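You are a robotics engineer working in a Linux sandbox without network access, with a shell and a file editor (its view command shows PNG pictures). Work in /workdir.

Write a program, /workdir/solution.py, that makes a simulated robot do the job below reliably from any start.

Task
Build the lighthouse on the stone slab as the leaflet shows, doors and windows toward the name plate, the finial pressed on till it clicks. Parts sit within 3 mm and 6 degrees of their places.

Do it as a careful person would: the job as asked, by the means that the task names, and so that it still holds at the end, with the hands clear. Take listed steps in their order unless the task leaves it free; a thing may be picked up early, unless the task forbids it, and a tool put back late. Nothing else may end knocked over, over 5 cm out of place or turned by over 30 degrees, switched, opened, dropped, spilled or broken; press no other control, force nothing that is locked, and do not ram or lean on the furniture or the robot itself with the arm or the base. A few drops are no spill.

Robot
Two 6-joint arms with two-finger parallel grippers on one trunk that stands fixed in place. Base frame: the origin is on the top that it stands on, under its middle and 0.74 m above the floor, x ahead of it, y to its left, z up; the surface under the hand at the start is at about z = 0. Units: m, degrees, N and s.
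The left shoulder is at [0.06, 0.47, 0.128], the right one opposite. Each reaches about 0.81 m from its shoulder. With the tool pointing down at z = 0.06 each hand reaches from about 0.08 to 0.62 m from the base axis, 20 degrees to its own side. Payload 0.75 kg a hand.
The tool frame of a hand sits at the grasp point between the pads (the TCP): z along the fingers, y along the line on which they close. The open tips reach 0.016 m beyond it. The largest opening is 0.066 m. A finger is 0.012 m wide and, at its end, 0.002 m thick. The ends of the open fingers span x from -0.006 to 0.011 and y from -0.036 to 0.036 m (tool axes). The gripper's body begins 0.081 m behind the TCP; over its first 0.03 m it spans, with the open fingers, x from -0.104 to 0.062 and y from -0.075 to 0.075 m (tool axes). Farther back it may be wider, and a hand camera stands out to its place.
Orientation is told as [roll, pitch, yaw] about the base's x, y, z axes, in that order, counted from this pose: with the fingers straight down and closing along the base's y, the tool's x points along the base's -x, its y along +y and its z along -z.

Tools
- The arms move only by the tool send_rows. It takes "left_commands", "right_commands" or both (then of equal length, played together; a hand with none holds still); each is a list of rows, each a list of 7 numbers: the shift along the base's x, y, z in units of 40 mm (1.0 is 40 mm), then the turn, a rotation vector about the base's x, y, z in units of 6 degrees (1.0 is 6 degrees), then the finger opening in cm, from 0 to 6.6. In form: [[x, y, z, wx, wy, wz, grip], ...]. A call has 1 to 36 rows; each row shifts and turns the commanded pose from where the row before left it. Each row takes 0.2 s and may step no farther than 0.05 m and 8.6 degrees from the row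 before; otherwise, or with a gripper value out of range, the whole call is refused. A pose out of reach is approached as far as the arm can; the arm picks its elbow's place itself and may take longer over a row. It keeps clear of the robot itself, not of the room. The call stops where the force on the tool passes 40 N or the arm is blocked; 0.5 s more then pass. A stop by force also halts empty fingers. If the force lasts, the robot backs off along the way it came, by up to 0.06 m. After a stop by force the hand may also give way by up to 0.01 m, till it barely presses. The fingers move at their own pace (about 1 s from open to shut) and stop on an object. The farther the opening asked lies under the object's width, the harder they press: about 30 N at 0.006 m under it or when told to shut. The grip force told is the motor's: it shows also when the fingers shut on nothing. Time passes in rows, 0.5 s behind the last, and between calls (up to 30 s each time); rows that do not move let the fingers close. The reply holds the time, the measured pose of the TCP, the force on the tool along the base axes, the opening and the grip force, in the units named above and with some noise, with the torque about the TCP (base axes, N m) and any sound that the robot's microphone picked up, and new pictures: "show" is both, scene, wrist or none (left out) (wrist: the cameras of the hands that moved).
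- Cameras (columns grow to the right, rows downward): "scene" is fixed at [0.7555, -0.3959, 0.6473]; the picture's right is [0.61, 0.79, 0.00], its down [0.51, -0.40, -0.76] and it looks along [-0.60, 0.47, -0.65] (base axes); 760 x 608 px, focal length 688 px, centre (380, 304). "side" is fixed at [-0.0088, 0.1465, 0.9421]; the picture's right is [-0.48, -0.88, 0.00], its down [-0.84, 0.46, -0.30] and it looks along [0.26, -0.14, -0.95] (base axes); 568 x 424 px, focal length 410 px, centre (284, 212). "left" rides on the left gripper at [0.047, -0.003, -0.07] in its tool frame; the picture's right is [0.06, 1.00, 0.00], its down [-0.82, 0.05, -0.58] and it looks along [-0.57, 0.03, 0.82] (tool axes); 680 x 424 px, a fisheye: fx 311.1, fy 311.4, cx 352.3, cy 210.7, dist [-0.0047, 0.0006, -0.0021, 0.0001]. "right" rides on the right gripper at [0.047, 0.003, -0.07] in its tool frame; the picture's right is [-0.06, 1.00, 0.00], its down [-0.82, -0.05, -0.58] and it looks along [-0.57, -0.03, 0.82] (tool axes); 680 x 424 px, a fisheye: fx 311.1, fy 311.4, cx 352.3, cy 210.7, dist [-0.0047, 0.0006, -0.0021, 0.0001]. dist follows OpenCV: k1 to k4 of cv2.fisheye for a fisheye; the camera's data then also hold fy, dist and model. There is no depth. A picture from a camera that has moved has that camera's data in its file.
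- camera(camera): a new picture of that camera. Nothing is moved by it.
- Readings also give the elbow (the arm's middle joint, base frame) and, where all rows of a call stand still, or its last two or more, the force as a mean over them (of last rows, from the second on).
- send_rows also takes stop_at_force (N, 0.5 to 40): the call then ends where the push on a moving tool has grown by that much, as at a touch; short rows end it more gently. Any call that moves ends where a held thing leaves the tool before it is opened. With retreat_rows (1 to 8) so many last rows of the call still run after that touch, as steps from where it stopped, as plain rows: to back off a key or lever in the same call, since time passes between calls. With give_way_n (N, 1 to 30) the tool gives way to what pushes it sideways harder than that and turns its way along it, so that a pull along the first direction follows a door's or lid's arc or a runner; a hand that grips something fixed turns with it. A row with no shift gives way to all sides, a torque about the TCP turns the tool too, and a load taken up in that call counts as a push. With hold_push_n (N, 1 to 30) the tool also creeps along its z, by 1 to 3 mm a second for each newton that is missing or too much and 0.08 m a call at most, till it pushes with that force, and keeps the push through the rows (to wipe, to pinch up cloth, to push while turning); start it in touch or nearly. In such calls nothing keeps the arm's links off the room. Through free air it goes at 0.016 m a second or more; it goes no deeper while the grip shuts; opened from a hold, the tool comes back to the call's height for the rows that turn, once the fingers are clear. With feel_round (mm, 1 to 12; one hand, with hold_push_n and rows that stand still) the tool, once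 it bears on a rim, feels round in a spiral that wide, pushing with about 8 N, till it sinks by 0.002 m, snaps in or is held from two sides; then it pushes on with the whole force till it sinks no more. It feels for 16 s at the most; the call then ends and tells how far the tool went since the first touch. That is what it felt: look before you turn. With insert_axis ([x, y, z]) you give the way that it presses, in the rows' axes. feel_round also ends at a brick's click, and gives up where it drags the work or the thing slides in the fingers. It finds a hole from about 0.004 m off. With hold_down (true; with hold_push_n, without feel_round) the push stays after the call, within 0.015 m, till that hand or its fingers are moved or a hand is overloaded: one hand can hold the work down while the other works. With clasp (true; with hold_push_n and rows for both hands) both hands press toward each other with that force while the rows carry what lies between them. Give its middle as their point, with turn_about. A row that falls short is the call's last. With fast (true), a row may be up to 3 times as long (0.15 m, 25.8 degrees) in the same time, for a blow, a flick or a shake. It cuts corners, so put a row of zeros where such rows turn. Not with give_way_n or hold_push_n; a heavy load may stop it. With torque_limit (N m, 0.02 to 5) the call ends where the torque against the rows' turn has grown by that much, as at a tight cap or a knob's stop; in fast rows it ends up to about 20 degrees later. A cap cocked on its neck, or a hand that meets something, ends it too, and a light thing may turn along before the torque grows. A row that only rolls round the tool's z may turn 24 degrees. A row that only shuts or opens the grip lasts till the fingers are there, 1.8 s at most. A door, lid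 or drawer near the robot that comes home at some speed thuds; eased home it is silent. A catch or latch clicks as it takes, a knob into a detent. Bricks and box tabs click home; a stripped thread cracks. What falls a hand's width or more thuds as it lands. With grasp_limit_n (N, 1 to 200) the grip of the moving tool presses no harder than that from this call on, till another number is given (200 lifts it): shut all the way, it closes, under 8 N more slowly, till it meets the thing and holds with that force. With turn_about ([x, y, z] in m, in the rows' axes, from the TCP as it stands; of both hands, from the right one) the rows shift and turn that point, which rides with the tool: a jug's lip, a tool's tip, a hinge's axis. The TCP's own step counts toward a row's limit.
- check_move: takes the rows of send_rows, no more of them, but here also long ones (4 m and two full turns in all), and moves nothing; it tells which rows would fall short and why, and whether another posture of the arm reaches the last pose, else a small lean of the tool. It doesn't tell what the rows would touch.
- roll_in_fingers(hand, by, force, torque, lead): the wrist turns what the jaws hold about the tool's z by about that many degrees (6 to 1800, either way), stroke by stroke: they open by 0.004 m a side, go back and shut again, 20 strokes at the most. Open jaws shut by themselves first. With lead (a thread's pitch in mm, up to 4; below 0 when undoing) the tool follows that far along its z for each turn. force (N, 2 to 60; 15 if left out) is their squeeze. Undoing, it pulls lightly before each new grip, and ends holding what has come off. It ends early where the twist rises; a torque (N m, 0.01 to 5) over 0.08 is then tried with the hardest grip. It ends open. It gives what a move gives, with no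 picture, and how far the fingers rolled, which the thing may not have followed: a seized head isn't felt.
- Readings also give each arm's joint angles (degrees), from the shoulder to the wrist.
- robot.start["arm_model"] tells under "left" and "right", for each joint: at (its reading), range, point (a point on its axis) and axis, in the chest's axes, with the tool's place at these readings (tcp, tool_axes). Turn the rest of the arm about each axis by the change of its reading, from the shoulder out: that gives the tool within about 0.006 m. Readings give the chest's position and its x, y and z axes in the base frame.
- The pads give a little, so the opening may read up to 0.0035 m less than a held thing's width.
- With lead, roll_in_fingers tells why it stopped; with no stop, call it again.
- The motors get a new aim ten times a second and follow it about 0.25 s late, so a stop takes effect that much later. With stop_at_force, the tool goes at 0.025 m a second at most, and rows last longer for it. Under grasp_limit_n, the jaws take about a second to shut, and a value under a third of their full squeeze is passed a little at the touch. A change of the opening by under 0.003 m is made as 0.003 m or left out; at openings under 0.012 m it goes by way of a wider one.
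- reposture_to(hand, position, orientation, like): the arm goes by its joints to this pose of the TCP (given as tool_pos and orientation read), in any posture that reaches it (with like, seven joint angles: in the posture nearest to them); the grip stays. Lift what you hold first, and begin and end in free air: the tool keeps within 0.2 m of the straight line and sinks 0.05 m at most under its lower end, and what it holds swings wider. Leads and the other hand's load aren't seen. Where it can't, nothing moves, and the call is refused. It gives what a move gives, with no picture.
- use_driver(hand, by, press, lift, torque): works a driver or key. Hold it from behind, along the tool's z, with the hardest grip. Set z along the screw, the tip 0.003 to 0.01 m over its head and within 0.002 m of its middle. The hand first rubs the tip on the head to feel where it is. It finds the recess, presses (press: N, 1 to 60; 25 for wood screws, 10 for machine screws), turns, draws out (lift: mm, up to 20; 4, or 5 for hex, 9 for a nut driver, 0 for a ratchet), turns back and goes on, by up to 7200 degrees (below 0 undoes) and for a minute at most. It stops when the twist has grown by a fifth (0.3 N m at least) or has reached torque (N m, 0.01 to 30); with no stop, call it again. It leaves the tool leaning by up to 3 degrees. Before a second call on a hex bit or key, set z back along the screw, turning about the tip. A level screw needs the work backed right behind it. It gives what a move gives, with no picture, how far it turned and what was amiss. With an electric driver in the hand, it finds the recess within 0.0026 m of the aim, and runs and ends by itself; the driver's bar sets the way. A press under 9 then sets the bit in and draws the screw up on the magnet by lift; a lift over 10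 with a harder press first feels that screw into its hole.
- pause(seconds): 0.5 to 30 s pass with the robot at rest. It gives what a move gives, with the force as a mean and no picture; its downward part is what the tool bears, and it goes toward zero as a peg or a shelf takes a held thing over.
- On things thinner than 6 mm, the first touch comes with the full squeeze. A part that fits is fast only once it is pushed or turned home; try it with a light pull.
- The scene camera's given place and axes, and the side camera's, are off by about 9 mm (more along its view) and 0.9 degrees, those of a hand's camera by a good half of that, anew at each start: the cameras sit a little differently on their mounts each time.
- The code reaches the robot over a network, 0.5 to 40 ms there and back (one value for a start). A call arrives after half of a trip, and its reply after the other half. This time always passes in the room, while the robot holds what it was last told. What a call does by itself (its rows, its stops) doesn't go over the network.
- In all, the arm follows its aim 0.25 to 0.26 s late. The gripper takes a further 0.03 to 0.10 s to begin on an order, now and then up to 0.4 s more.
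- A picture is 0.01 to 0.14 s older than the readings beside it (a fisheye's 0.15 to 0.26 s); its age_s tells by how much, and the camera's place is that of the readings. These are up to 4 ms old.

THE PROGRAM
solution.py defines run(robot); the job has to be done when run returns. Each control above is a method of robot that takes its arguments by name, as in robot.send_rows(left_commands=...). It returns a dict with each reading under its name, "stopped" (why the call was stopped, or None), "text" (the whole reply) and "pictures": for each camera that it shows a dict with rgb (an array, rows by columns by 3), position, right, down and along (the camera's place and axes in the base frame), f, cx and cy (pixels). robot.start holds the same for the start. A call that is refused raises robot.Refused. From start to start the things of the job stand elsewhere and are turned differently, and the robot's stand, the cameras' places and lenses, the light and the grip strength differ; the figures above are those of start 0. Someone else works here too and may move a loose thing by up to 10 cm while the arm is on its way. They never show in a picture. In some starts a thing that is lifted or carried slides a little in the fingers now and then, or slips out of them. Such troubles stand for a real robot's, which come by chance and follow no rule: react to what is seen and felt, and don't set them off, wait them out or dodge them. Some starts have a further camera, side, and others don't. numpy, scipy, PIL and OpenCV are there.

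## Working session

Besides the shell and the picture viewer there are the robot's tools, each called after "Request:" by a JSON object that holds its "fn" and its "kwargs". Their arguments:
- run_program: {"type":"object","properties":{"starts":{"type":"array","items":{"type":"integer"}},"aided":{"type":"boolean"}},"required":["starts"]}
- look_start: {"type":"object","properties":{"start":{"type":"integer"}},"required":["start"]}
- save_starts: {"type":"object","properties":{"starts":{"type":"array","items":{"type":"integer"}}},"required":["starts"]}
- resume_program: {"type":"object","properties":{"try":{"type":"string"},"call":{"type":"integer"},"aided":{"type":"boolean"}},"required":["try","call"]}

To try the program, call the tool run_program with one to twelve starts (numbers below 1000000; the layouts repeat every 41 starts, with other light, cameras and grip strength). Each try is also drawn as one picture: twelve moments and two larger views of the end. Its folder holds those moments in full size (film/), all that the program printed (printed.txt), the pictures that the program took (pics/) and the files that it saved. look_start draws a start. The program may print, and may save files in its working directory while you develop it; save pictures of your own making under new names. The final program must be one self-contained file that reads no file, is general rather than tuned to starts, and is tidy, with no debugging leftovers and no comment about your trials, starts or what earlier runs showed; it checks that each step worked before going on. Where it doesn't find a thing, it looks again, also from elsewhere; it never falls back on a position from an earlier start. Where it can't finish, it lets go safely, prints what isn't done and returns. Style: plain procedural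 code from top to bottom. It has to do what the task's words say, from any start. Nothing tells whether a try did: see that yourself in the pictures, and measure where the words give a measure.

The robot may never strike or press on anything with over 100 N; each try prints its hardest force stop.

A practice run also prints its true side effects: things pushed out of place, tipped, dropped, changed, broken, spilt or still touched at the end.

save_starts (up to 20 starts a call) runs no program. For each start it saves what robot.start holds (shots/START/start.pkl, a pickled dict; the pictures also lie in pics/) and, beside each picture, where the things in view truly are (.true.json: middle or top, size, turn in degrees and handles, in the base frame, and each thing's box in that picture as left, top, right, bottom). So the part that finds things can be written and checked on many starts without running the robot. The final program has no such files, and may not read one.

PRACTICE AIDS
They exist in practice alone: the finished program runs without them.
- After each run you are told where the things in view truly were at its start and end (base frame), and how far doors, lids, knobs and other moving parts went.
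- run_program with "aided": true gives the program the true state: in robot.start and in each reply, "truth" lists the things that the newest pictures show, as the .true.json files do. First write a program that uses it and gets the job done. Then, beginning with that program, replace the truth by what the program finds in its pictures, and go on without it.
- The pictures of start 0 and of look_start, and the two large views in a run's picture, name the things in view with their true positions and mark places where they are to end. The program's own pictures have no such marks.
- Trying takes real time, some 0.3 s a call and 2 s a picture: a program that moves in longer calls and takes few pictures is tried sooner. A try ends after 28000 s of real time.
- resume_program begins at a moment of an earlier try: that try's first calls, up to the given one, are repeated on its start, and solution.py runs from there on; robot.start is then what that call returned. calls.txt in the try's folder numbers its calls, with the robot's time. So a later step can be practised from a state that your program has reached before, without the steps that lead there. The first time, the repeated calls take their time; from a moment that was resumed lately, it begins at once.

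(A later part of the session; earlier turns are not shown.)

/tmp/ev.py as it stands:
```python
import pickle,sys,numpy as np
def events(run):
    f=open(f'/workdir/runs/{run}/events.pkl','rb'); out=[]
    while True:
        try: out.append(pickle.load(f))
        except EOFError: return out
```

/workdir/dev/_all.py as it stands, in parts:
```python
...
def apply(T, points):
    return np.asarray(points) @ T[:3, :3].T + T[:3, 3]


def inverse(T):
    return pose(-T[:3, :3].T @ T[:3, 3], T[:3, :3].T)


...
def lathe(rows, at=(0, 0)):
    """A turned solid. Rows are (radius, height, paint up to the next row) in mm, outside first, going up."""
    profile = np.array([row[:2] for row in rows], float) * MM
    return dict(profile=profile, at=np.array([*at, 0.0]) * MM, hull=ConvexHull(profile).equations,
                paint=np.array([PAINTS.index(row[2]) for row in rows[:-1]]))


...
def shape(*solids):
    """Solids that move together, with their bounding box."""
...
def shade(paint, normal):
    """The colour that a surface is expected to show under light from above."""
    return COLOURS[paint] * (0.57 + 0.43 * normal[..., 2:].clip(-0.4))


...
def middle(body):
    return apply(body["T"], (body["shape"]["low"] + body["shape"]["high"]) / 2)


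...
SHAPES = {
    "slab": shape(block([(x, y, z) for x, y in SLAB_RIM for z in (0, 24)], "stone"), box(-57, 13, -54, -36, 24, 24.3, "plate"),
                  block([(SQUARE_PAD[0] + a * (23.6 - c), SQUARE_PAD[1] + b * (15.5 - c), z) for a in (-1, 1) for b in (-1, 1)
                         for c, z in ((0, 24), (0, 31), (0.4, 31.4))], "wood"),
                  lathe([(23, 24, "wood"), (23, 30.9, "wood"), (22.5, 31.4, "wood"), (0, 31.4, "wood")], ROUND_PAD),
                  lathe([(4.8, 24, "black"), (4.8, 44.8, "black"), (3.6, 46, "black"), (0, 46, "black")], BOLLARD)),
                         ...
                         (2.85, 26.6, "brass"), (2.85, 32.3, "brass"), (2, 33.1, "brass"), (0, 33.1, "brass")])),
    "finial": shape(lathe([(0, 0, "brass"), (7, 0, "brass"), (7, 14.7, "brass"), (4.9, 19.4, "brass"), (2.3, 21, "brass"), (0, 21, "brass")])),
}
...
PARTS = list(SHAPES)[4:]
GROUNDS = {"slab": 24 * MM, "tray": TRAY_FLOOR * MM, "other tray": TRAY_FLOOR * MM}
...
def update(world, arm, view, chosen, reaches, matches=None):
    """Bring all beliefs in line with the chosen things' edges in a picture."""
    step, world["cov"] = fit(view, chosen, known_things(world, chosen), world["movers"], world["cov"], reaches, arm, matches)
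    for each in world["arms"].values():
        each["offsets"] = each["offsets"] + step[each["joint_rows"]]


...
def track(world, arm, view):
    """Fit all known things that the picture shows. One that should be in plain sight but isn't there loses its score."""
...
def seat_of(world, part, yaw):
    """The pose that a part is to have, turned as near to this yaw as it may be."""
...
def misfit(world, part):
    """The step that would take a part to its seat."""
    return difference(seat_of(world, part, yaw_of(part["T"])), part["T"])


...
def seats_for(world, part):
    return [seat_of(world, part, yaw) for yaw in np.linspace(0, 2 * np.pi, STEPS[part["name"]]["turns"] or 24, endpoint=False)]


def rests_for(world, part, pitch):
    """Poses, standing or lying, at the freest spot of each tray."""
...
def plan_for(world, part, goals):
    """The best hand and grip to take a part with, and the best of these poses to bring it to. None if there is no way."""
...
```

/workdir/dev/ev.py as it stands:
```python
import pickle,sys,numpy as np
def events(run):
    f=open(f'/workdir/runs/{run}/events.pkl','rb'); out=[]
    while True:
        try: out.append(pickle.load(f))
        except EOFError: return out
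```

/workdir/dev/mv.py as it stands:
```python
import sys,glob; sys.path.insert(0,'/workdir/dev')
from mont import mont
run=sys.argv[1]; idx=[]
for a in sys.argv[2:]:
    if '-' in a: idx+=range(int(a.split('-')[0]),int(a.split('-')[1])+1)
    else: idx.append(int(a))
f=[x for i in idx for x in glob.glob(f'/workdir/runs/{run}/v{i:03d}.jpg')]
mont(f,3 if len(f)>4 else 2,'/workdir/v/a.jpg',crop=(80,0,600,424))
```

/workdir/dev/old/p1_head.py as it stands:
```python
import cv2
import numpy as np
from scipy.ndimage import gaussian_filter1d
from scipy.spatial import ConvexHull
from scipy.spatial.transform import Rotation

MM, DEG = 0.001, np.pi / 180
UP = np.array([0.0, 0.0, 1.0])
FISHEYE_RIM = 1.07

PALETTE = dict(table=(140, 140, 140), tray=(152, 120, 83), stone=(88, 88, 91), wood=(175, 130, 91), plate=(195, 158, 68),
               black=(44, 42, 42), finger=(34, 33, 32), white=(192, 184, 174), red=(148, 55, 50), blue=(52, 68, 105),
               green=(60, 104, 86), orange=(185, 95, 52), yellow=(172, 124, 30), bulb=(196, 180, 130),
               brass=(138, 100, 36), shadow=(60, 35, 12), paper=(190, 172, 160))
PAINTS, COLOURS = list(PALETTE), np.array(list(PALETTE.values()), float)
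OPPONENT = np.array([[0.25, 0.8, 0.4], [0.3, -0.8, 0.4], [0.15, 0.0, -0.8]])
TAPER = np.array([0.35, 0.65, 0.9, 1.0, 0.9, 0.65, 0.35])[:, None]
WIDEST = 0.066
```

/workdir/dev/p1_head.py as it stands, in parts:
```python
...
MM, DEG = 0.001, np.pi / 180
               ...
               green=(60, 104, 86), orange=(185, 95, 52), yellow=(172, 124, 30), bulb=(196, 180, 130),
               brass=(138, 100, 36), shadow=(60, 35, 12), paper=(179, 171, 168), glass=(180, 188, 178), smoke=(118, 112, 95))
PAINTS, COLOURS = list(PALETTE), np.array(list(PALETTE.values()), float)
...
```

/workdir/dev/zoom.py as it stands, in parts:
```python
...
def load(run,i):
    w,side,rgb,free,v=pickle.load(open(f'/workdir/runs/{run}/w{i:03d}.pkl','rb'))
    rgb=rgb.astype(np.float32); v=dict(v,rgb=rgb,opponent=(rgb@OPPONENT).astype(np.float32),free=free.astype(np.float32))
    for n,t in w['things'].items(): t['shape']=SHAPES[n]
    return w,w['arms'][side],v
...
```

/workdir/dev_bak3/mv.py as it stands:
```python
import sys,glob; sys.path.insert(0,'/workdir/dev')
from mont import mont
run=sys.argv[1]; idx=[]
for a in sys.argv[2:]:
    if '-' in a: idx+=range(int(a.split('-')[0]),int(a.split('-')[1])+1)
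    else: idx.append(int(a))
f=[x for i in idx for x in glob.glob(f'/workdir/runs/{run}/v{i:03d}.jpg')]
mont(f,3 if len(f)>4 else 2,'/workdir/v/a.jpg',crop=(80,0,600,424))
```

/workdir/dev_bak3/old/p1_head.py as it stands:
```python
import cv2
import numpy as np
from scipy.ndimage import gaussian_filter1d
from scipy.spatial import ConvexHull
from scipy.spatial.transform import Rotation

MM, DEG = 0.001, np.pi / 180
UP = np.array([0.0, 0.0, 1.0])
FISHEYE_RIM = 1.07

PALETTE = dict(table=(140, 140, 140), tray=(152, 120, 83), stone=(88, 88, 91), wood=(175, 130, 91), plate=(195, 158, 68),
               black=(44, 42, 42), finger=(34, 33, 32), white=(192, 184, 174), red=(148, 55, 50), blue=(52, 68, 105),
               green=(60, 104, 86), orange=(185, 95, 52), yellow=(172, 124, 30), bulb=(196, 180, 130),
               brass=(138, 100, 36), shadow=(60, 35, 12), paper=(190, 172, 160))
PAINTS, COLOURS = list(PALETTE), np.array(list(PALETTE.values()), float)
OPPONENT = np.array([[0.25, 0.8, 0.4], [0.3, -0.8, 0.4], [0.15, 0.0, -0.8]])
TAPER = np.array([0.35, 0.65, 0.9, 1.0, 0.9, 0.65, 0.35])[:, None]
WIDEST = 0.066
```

```bash
cd /workdir/dev; export OMP_NUM_THREADS=1; cat viz.py | head -40; python3 - <<'E'
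from viz import *
from ev import *
for run,i in (('019_start1',99),('019_start2',107)):
    w=pickle.load(open(f'/workdir/runs/{run}/w{i:03d}.pkl','rb'))[0]
    for n in PARTS: t=w['things'][n]; print(n,round(t['score'],2),misfit(w,t)*np.array([1e3]*3+[57.3]*3),t['faced'])
E2=events('019_start2')
for i in (642,643): print(len(E2[i][1]['right_commands']),E2[i][2]['text'][:900],E2[i][2]['stopped'])
print(E2[0][2]['arm_model']['right']['range'])
E
cd ..; python3 dev/mv.py 019_start2 84-92
```

```text
import sys; sys.path.insert(0,'/workdir/dev'); import mk; mk.load()
from _all import *
import pickle, glob
from mont import mont
np.set_printoptions(precision=1,suppress=True,linewidth=200)
SC=np.array([1e3]*3+[1/DEG]*3)
NAMES={'stone slab':'slab','black gallery':'gallery','yellow lamp':'lamp','clear lantern':'lantern','green dome':'dome','white cottage':'cottage','red roof':'roof','orange life ring':'life ring','brass finial':'finial','lighthouse leaflet':'leaflet'}
def tname(t): return ('tray' if t['centre'][1]>0 else 'other tray') if 'tray' in t['name'] else NAMES.get(t['name'],t['name'])
def events(run):
    f=open(f'/workdir/runs/{run}/events.pkl','rb')
    while True:
        try: yield pickle.load(f)
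        except (EOFError,pickle.UnpicklingError): return
def roi_of(view,body,m=12,size=None):
    f=body['shape'];c=np.array([(x,y,z) for x in(f['low'][0],f['high'][0]) for y in(f['low'][1],f['high'][1]) for z in(f['low'][2],f['high'][2])])
    u=project(view,apply(body['T'],c));H,W=view['rgb'].shape[:2]
    c=(u.min(0)+u.max(0))/2; s=size or (u.max(0)-u.min(0)).max()/2+m; s=min(s,H/2-1)
    c=np.clip(c,s,(W-s,H-s))
    return int(c[0]-s),int(c[1]-s),int(c[0]+s),int(c[1]+s)
def overlay(view,chosen,others=[],roi=None,k=1,flip=True,size=None,text=None):
    H,W=view['rgb'].shape[:2]; x0,y0,x1,y1=roi or (0,0,W,H)
    if size: k=size/(x1-x0)
    im=cv2.resize(view['rgb'][y0:y1,x0:x1,::-1].clip(0,255).astype(np.uint8),None,fx=k,fy=k,interpolation=cv2.INTER_CUBIC)
    if chosen:
        e=matched_edges(view,chosen,others,2)
        for u,f,m in zip(e['pixel'],e['found'],e['merit']):
            q=((u-(x0,y0)+.5)*k-.5).round().astype(int)
            good=m>0.2 and np.linalg.norm(u-f)<1
            cv2.circle(im,tuple(q.tolist()),1 if k>1.5 else 0,(0,255,0) if good else (255,0,255),-1)
    im=np.ascontiguousarray(im[::-1,::-1]) if flip else im
    if text: cv2.putText(im,text,(3,13),0,0.45,(0,255,255),1)
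    return im
cottage 1 [ 0.1  0.7 -0.4 -0.1  0.  -0.3] True
roof 1 [ 0.4 -0.1 -0.4 -0.2  0.1  0.3] False
life ring 1 [ 0.5  0.5 -0.2  0.   0.1 -0. ] False
door drum 1 [ 0.9 -0.1  0.  -0.  -0.   0. ] True
wide red drum 0.55 [-0.3 -1.   0.2 -0.  -0.  -0. ] False
window drum 0.54 [ 0.2 -0.5 -0.1 -0.  -0.1  0.3] True
narrow red drum 0 [ 0.2 -0.6 -0.1  0.  -0.   0. ] False
gallery 1 [ 0.3  0.2 -0.1 -0.1  0.1  0. ] False
lamp 1 [-0.4  0.2 -0.1  0.1  0.  -0. ] False
lantern 0.4 [ 0.4 -0.1 -0.2  0.1  0.  -0. ] False
dome 1 [-0.4  0.5 -0.2  0.   0.  -0. ] False
finial 1 [ 0.1 -0.  -0.1  0.   0.   0. ] False
cottage 1 [ 0.2  0.7 -0.3 -0.1  0.  -0.6] True
roof 1 [ 0.1  0.3 -0.4 -0.1  0.1 -0. ] False
life ring 1 [ 0.4  0.4  0.  -0.   0.1 -0. ] False
door drum 1 [ 0.1  0.4  0.1 -0.1  0.1 -0.1] True
wide red drum 1 [-0.4  0.2  0.2 -0.1  0.1  0. ] False
window drum 1 [ 0.3  0.7  0.1 -0.   0.   0.5] True
narrow red drum 0 [-0.3 -0.4 -0.  -0.   0.   0. ] False
gallery 1 [ 0.   0.3 -0.1 -0.1  0.1 -0. ] False
lamp 0.29 [ 0.4  0.4 -0.1  0.   0.1 -0. ] False
lantern 0.26 [ 0.   0.1 -0.3  0.   0.1 -0. ] False
dome 1 [ 0.6  0.3 -0.3  0.   0.1  0. ] False
finial 1 [ 0.   0.4 -0.2 -0.   0.   0. ] False
36 t: 857.0
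left_tool_pos: [0.3516, 0.4163, 0.3195]
left_orientation: [1.1, -0.3, -3.6]
left_contact_force: [1.3, -0.6, -2.6]
left_wrist_torque: [-0.11, -0.16, -0.05]
left_grip_width: 0.0659
left_grasp_force: 0.1
left_joint angles: [11.2, -9.6, 0.0, 83.1, -1.2, 106.5, 7.2]
left_elbow: [0.0683, 0.4679, 0.4341]
right_tool_pos: [0.3305, -0.2256, 0.2732]
right_orientation: [-7.7, 33.3, -17.1]
right_contact_force: [-0.3, 0.6, -4.1]
right_wrist_torque: [0.0, -0.18, -0.08]
right_grip_width: 0.0137
right_grasp_force: 13.1
right_joint angles: [31.9, 19.0, 0.0, 62.1, 23.4, 125.5, 55.9]
right_elbow: [0.191, -0.3889, 0.3921]
right hand out of reach, approached as far as the arm can: row 15 (row 15: joint 5 at its end (1 is at the shoulder); short by 0.008 m and 0.0 degrees)
right joints allow a turn about the tool's z of: [110.0, -230.0]
chest position: [-0.0001, 0.0, 0.1278]
chest axes: [[1.0, 0.0, 0. None
36 t: 857.9
left_tool_pos: [0.3516, 0.4163, 0.3195]
left_orientation: [1.1, -0.3, -3.6]
left_contact_force: [1.2, -0.5, -2.0]
left_wrist_torque: [-0.09, -0.17, -0.02]
left_grip_width: 0.0659
left_grasp_force: 0.1
left_joint angles: [11.2, -9.6, 0.0, 83.1, -1.2, 106.5, 7.2]
left_elbow: [0.0683, 0.4679, 0.4341]
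right_tool_pos: [0.3296, -0.226, 0.2747]
right_orientation: [-7.8, 33.3, -17.3]
right_contact_force: [0.0, 0.2, -4.7]
right_wrist_torque: [0.02, -0.17, -0.07]
right_grip_width: 0.0137
right_grasp_force: 13.7
right_joint angles: [31.9, 18.8, 0.0, 62.1, 23.5, 125.7, 56.2]
right_elbow: [0.19, -0.389, 0.393]
right hand out of reach, approached as far as the arm can: row 1 (row 1: joint 5 at its end (1 is at the shoulder); short by 0.004 m and 0.0 degrees)
right joints allow a turn about the tool's z of: [110.0, -230.0]
chest position: [-0.0001, 0.0, 0.1278]
chest axes: [[1.0, 0.0, 0.0], [0 None
[[-175.0, 175.0], [-104.0, 70.0], [0.0, 0.0], [2.0, 178.0], [-175.0, 175.0], [-105.0, 126.0], [-175.0, 175.0]]
```

View /workdir/v/a.jpg

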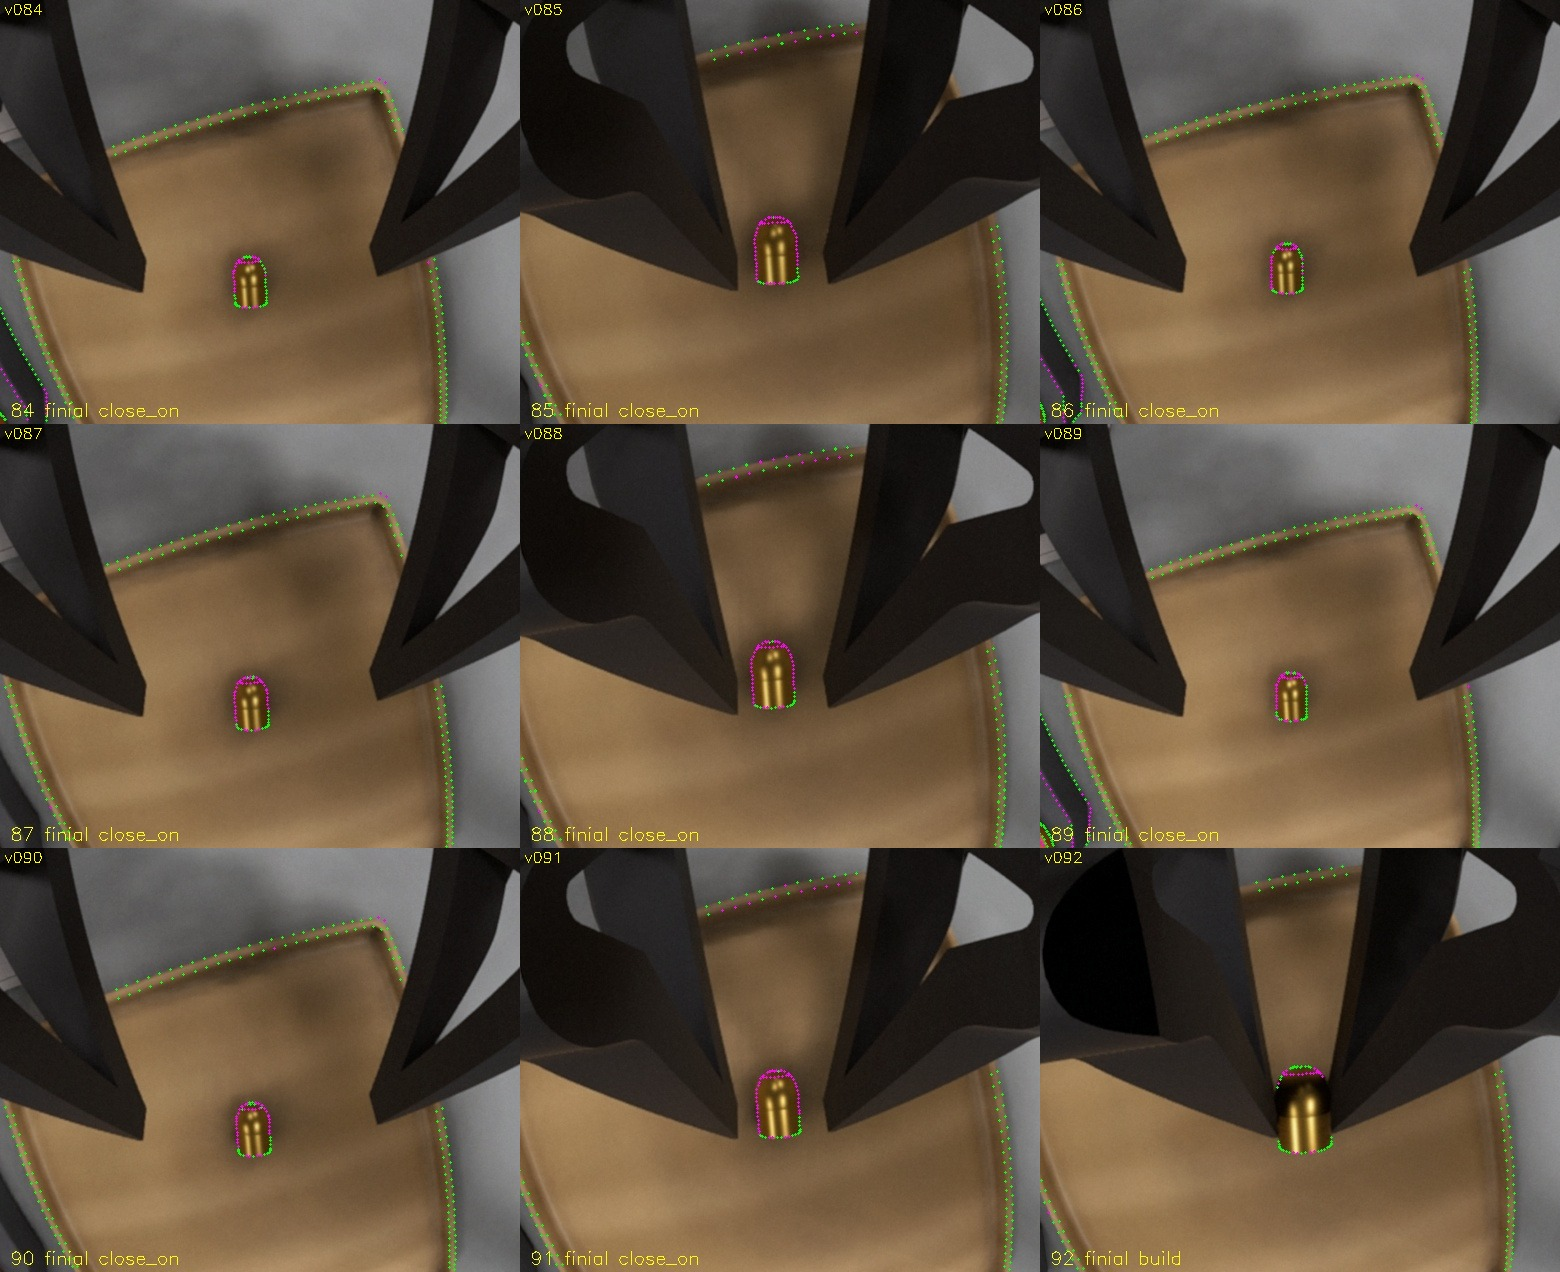

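```bash
cd /workdir; export OMP_NUM_THREADS=1; grep -n 'adopt finial\|adopt lamp' runs/019_start2/log.txt; cat dev/zoom.py; grep -n 'LOST' runs/019_start1/log.txt | cut -c1-200;  grep -n 'narrow red' runs/019_start1/log.txt | tail -5
```

```text
16:    adopt finial 0.00>0.33 [ 367.5 -186.1   12. ] up0.0 err[0.5 0.9 0. ] tilt88
24:    adopt lamp 0.00>0.47 [ 402.9 -172.6   18.4] up1.0 err[ 2.9  2.4 -0.6] tilt0
30:    adopt finial 0.41>0.48 [ 364.1 -181.7   11.9] up-0.0 err[-2.9  5.3 -0.1] tilt88
540:    adopt finial 0.48>0.34 [ 369.1 -181.    12.1] up0.0 err[1.1 3.  0.1] tilt85
from viz import *
def load(run,i):
    w,side,rgb,free,v=pickle.load(open(f'/workdir/runs/{run}/w{i:03d}.pkl','rb'))
    rgb=rgb.astype(np.float32); v=dict(v,rgb=rgb,opponent=(rgb@OPPONENT).astype(np.float32),free=free.astype(np.float32))
    for n,t in w['things'].items(): t['shape']=SHAPES[n]
    return w,w['arms'][side],v
if __name__=='__main__':
    ims=[]; size=int(sys.argv[1]); name=sys.argv[2]
    for a in sys.argv[3:]:
        run,idx=a.split(':')
        for i in map(int,idx.split(',')):
            w,arm,v=load(run,i); track(w,arm,v); roi=roi_of(v,w['things'][name],size=size)
            ims+=[overlay(v,[],roi=roi,size=260,text=str(i)),overlay(v,[t for t in known_things(w) if t['name']!='leaflet'],roi=roi,size=260)]
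    mont(ims,6,'/workdir/v/a.jpg')
306:  lower narrow red drum => None w42.8 q[-69.  27.  75.  32.  76. -92.] 0.0s
308:  fit_in narrow red drum => True w42.8 q[-69.  27.  75.  32.  76. -92.] 2.4s
310:  see_on_seat narrow red drum => None w66.0 q[-71.  27.  69.  32.  84. -89.] 0.9s
311:  find_front narrow red drum => None  0.0s
312:  build narrow red drum => True  5.7s
```

```bash
cd /workdir; export OMP_NUM_THREADS=1; python3 dev/zoom.py 48 finial 019_start2:1,3,84,85,95,96 019_start1:3,87,88,94,97,98; cp v/a.jpg v/b.jpg; cd dev; python3 - <<'E'
from zoom import *
import glob
prev=None
for f in sorted(glob.glob('/workdir/runs/019_start1/w*.pkl'))[55:]:
    w=pickle.load(open(f,'rb'))[0]; t=w['things']['narrow red drum']; print(f[-7:-4],round(t['score'],2),t['known'],round(t.get('support',0),2),t.get('edges'),end=' | ')
E
```

```text
055 1 True 0 0 | 056 1 True 0.35 292 | 057 1 True 0.47 65 | 058 1 True 0.44 65 | 059 1 True 0.33 42 | 060 1 True 0.2 217 | 061 1 True 0.34 140 | 062 1 True 0.47 98 | 063 1 True 0.2 218 | 064 1 True 0.3 141 | 065 0 True 0.11 244 | 066 0 True 0.61 41 | 067 0 True 0 0 | 068 0 True 0 0 | 069 0 True 0 0 | 070 0 True 0.0 0 | 071 0 True 0.62 14 | 072 0 True 0.64 25 | 073 0 True 0.64 26 | 074 0 True 0.53 42 | 075 0 True 0.51 43 | 076 0 True 0.5 43 | 077 0 True 0.0 0 | 078 0 True 0.53 2 | 079 0 True 0.54 8 | 080 0 True 0.55 8 | 081 0 True 0 0 | 082 0 True 0 0 | 083 0 True 0 0 | 084 0 True 0.0 0 | 085 0 True 0.0 0 | 086 0 True 0.7 5 | 087 0 True 0.7 5 | 088 0 True 0.57 42 | 089 0 True 0.52 45 | 090 0 True 0.56 44 | 091 0 True 0.0 0 | 092 0 True 0.0 0 | 093 0 True 0.0 0 | 094 0 True 0.0 0 | 095 0 True 0.78 8 | 096 0 True 0.76 9 | 097 0 True 0.76 9 | 098 0 True 0.78 38 | 099 0 True 0.68 34 | 
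```

View /workdir/v/b.jpg

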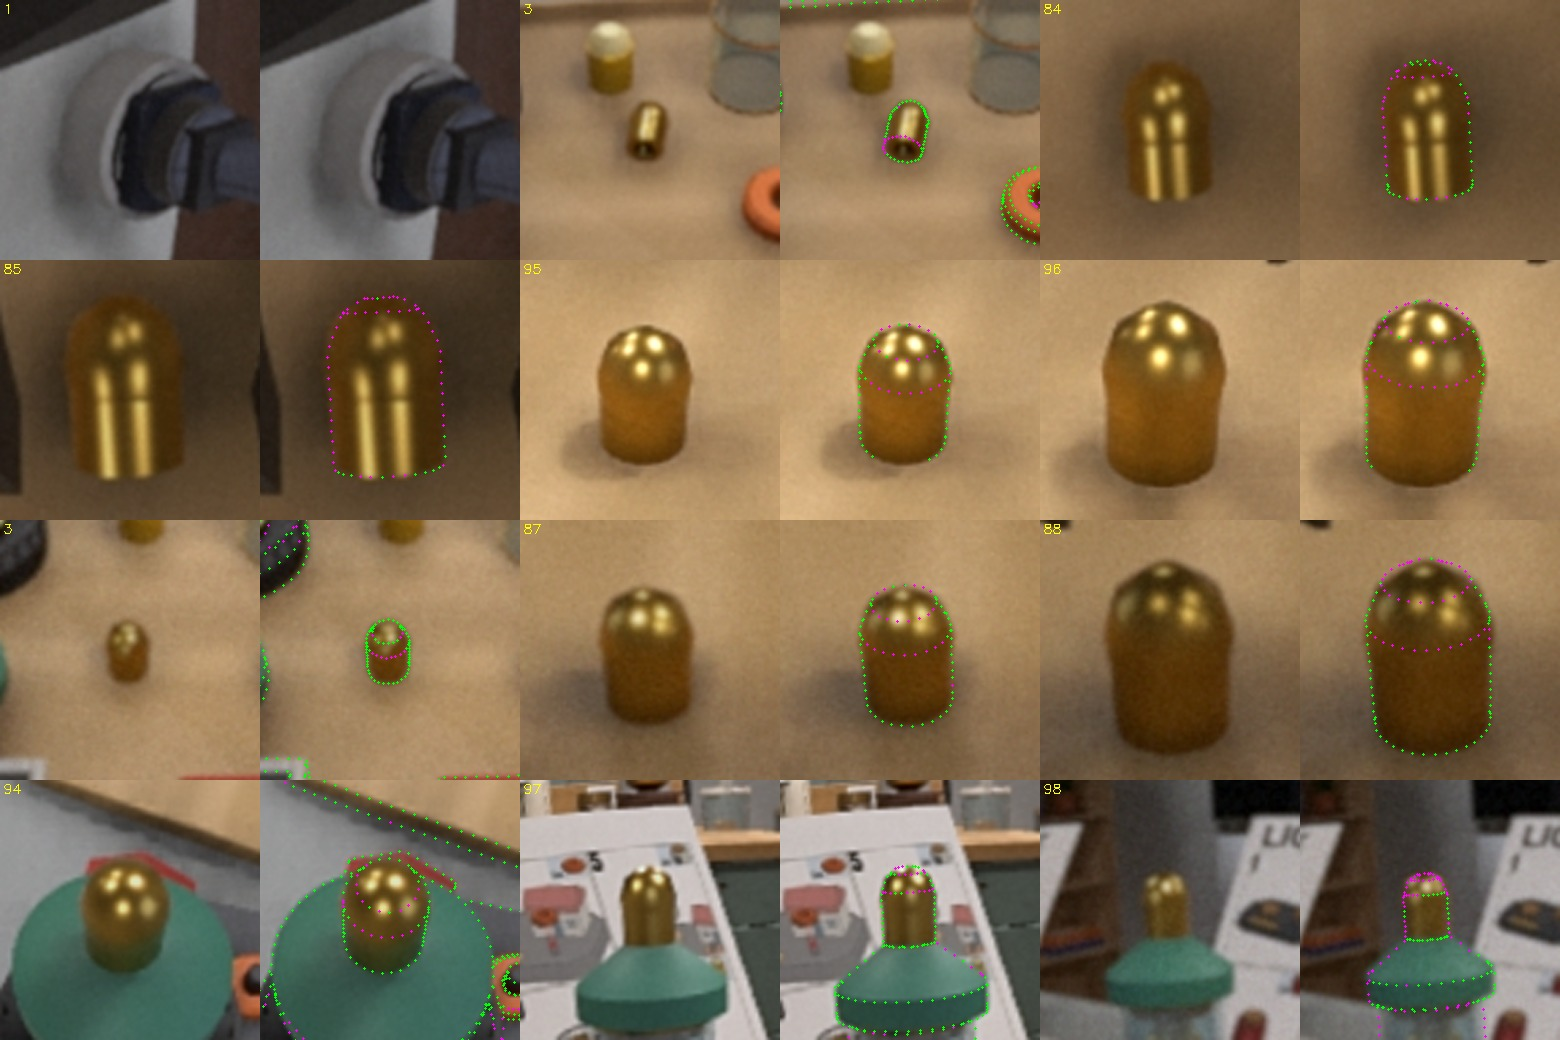

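```bash
cd /workdir; export OMP_NUM_THREADS=1; ls /tmp/W_* ; cp -r dev dev_bak4; cat > dev/t_fin.py <<'E'
from zoom import *
import _all
cases=[('019_start2',i) for i in (3,84,85,86,88,91,92,93,95,96,97,98,99,100,101,103,105,106,107)]+[('019_start1',i) for i in (3,87,88,89,90,91,92,93,94,95,97,98,99)]
out=[]
for run,i in cases:
    w,arm,v=load(run,i); f=w['things']['finial']; _all.ENOUGH=0.01; track(w,arm,v); out.append(f"{i}:{f['support']:.2f}/{f['edges']}")
print(' '.join(out))
E
cd dev; python3 t_fin.py; python3 - <<'E'
p='p1_head.py'; s=open(p).read()
s=s.replace('''brass=(138, 100, 36), shadow''','''brass=(138, 100, 36), mirror=(112, 72, 18), shadow''')
open(p,'w').write(s)
p='p2_vision.py'; s=open(p).read()
s=s.replace('''    """The colour that a surface is expected to show under light from above."""
    return COLOURS[paint] * (0.57 + 0.43 * normal[..., 2:].clip(-0.4))''','''    """The colour that a surface is expected to show under light from above; polished brass looks alike all round."""
    return COLOURS[paint] * np.where(paint[..., None] == PAINTS.index("mirror"), 1, 0.57 + 0.43 * normal[..., 2:].clip(-0.4))''')
open(p,'w').write(s)
p='p4_models.py'; s=open(p).read()
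a=s.index('    "finial": shape('); b=s.index('\n',a)
s=s[:a]+'''    "finial": shape(lathe([(r, z, "mirror") for r, z in ((0, 0), (7, 0), (7, 14.7), (4.9, 19.4), (2.3, 21), (0, 21))])),'''+s[b:]
open(p,'w').write(s)
E
python3 t_fin.py
```

```text
/tmp/W_011_start12.pkl
/tmp/W_012_start0.pkl
/tmp/W_012_start17.pkl
/tmp/W_012_start18.pkl
/tmp/W_012_start22.pkl
/tmp/W_012_start34.pkl
/tmp/W_012_start39.pkl
/tmp/W_012_start4.pkl
/tmp/W_012_start7.pkl
3:0.42/71 84:0.20/62 85:0.10/67 86:0.19/62 88:0.10/68 91:0.12/68 92:0.34/61 93:0.37/61 95:0.40/72 96:0.34/89 97:0.33/65 98:0.42/64 99:0.41/64 100:0.35/62 101:0.43/82 103:0.32/88 105:0.39/69 106:0.13/68 107:0.36/67 3:0.46/81 87:0.34/77 88:0.27/104 89:0.36/69 90:0.33/67 91:0.33/68 92:0.24/69 93:0.36/77 94:0.37/81 95:0.28/94 97:0.43/69 98:0.18/70 99:0.41/69
3:0.51/59 84:0.35/51 85:0.17/58 86:0.34/50 88:0.17/58 91:0.19/56 92:0.42/45 93:0.34/45 95:0.62/52 96:0.54/60 97:0.48/43 98:0.51/43 99:0.52/43 100:0.47/43 101:0.52/62 103:0.37/63 105:0.43/50 106:0.15/49 107:0.40/49 3:0.64/58 87:0.58/56 88:0.47/58 89:0.43/46 90:0.37/46 91:0.39/46 92:0.32/47 93:0.48/56 94:0.42/58 95:0.29/66 97:0.41/50 98:0.24/51 99:0.41/49
```

```bash
cd /workdir/dev; export OMP_NUM_THREADS=1; for c in "120, 76, 14" "122, 82, 22"; do sed -i "s/mirror=([0-9, ]*)/mirror=($c)/" p1_head.py; python3 t_fin.py; done; cat > t_p7.py <<'E'
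from viz import *
import time
def world_of(run):
    w,tr=pickle.load(open(f'/tmp/W_{run}.pkl','rb'))
    for n,t in w['things'].items(): t['shape']=SHAPES[n]
    return w,tr
def desc(p): return 'NONE' if p is None else f"{p['arm']['side'][0]}{p['merit']:.1f} pick{np.arctan2(-(part['T'] @ p['grip'])[2,0],-(part['T'] @ p['grip'])[2,2])/DEG:.0f} place{np.arctan2(-(p['goal'] @ p['grip'])[2,0],-(p['goal'] @ p['grip'])[2,2])/DEG:.0f} w{p['width']*1e3:.0f} up{p['goal'][2,2]:.0f}"
if __name__=='__main__':
  for run in sys.argv[1:]:
    w,tr=world_of(run)
    for n in PARTS[:-1]:
        part=w['things'][n]; part.update(T=seat_of(w,part,0),built=True,known=True)
    part=w['things']['finial']; print(run,part['known'],middle(part)*1e3,part['T'][:3,2],[ (apply(inverse(w['things'][g]['T']),middle(part))*1e3, part['T'][:3,2]@w['things'][g]['T'][:3,:3]) for g in GROUNDS])
    print('  ',desc(plan_for(w,part,seats_for(w,part))),'|',desc(plan_for(w,part,rests_for(w,part,0))),'|',desc(plan_for(w,part,rests_for(w,part,90))))
E
python3 t_p7.py 012_start0 012_start4 012_start7 012_start39 012_start17 012_start18 011_start12
```

```text
3:0.44/59 84:0.41/51 85:0.23/58 86:0.40/50 88:0.24/58 91:0.26/56 92:0.36/45 93:0.26/45 95:0.51/51 96:0.44/58 97:0.41/43 98:0.47/43 99:0.48/43 100:0.45/43 101:0.50/62 103:0.34/63 105:0.39/50 106:0.16/49 107:0.37/49 3:0.54/58 87:0.49/57 88:0.38/57 89:0.34/46 90:0.34/46 91:0.35/46 92:0.31/47 93:0.45/56 94:0.36/58 95:0.26/66 97:0.37/50 98:0.25/51 99:0.38/49
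3:0.46/59 84:0.42/51 85:0.22/58 86:0.40/50 88:0.23/58 91:0.25/56 92:0.38/45 93:0.27/45 95:0.53/51 96:0.45/58 97:0.42/43 98:0.48/43 99:0.48/43 100:0.45/43 101:0.50/62 103:0.33/63 105:0.39/50 106:0.16/49 107:0.37/49 3:0.55/59 87:0.51/57 88:0.40/57 89:0.35/46 90:0.34/46 91:0.35/46 92:0.32/47 93:0.46/56 94:0.35/58 95:0.25/66 97:0.36/50 98:0.25/51 99:0.38/49
012_start0 True [317.4 -55.2   7.2] [ 1.  -0.2  0. ] [(array([116.7, -45.1,   7.2]), array([0.3, 0.9, 0. ])), (array([-348.5,   -5.4,    8. ]), array([-0.2, -1. ,  0. ])), (array([-128.3,    5.8,    7.4]), array([0.2, 1. , 0. ]))]
   r4.7 pick5 place94 w14 up1 | NONE | r5.5 pick30 place29 w14 up0
012_start4 True [249.4 -83.1  12.2] [ 0.9 -0.4  0. ] [(array([-139.9,   49.9,   12.1]), array([-0.3, -1. ,  0. ])), (array([388.9, -83. ,  12.9]), array([0.4, 0.9, 0. ])), (array([-89.9, -87.1,  12.1]), array([0.4, 0.9, 0. ]))]
   NONE | NONE | NONE
012_start7 True [330.8 -56.8   6.9] [-1.   0.1 -0. ] [(array([122.4, -30.4,   6.7]), array([-0.1, -1. , -0. ])), (array([-352.9,  -76.5,    7.2]), array([-0.1,  1. , -0. ])), (array([-112.6,   -0.1,    7. ]), array([-0.1, -1. , -0. ]))]
   NONE | NONE | NONE
012_start39 True [354.4 -53.3   6.9] [-1.   0.1  0. ] [(array([124.1,  25.7,   6.9]), array([-0.2, -1. , -0. ])), (array([371.2,   7.9,   7.7]), array([-0.2, -1. ,  0. ])), (array([117.7, -28. ,   7. ]), array([0.1, 1. , 0. ]))]
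   NONE | NONE | r4.8 pick0 place-0 w21 up0
012_start17 True [ 328.8 -185.4   12.3] [0.5 0.9 0. ] [(array([251.5, -15.5,  12.1]), array([-0.9,  0.5,  0. ])), (array([-484.5,  -85.3,   12.4]), array([ 0.9, -0.4,  0. ])), (array([14.4, -6.1, 12.4]), array([-0.9,  0.5,  0. ]))]
   r5.0 pick-25 place62 w14 up1 | r4.1 pick45 place-42 w14 up1 | r5.6 pick30 place30 w21 up0
012_start18 True [ 306.3 -176.4   12.4] [-0.8  0.6  0. ] [(array([224.3, -40.8,  12.2]), array([-0.7, -0.7,  0. ])), (array([452.1,  -7.6,  13.2]), array([-0.6, -0.8,  0. ])), (array([ 2.9,  9.2, 12.5]), array([0.6, 0.8, 0. ]))]
   r5.1 pick-35 place53 w14 up1 | r5.1 pick-40 place48 w14 up1 | r5.7 pick30 place32 w14 up0
011_start12 True [399.  211.4  12.1] [-1.  -0.2  0. ] [(array([ -0.2, 232.6,  13. ]), array([-1., -0.,  0.])), (array([ -1.1, -29. ,  12. ]), array([ 0.2, -1. ,  0. ])), (array([443.9,  64.2,  11.7]), array([-0.3,  1. ,  0. ]))]
   l5.1 pick-35 place54 w14 up1 | l4.7 pick45 place-44 w14 up1 | l5.7 pick30 place31 w14 up0
```

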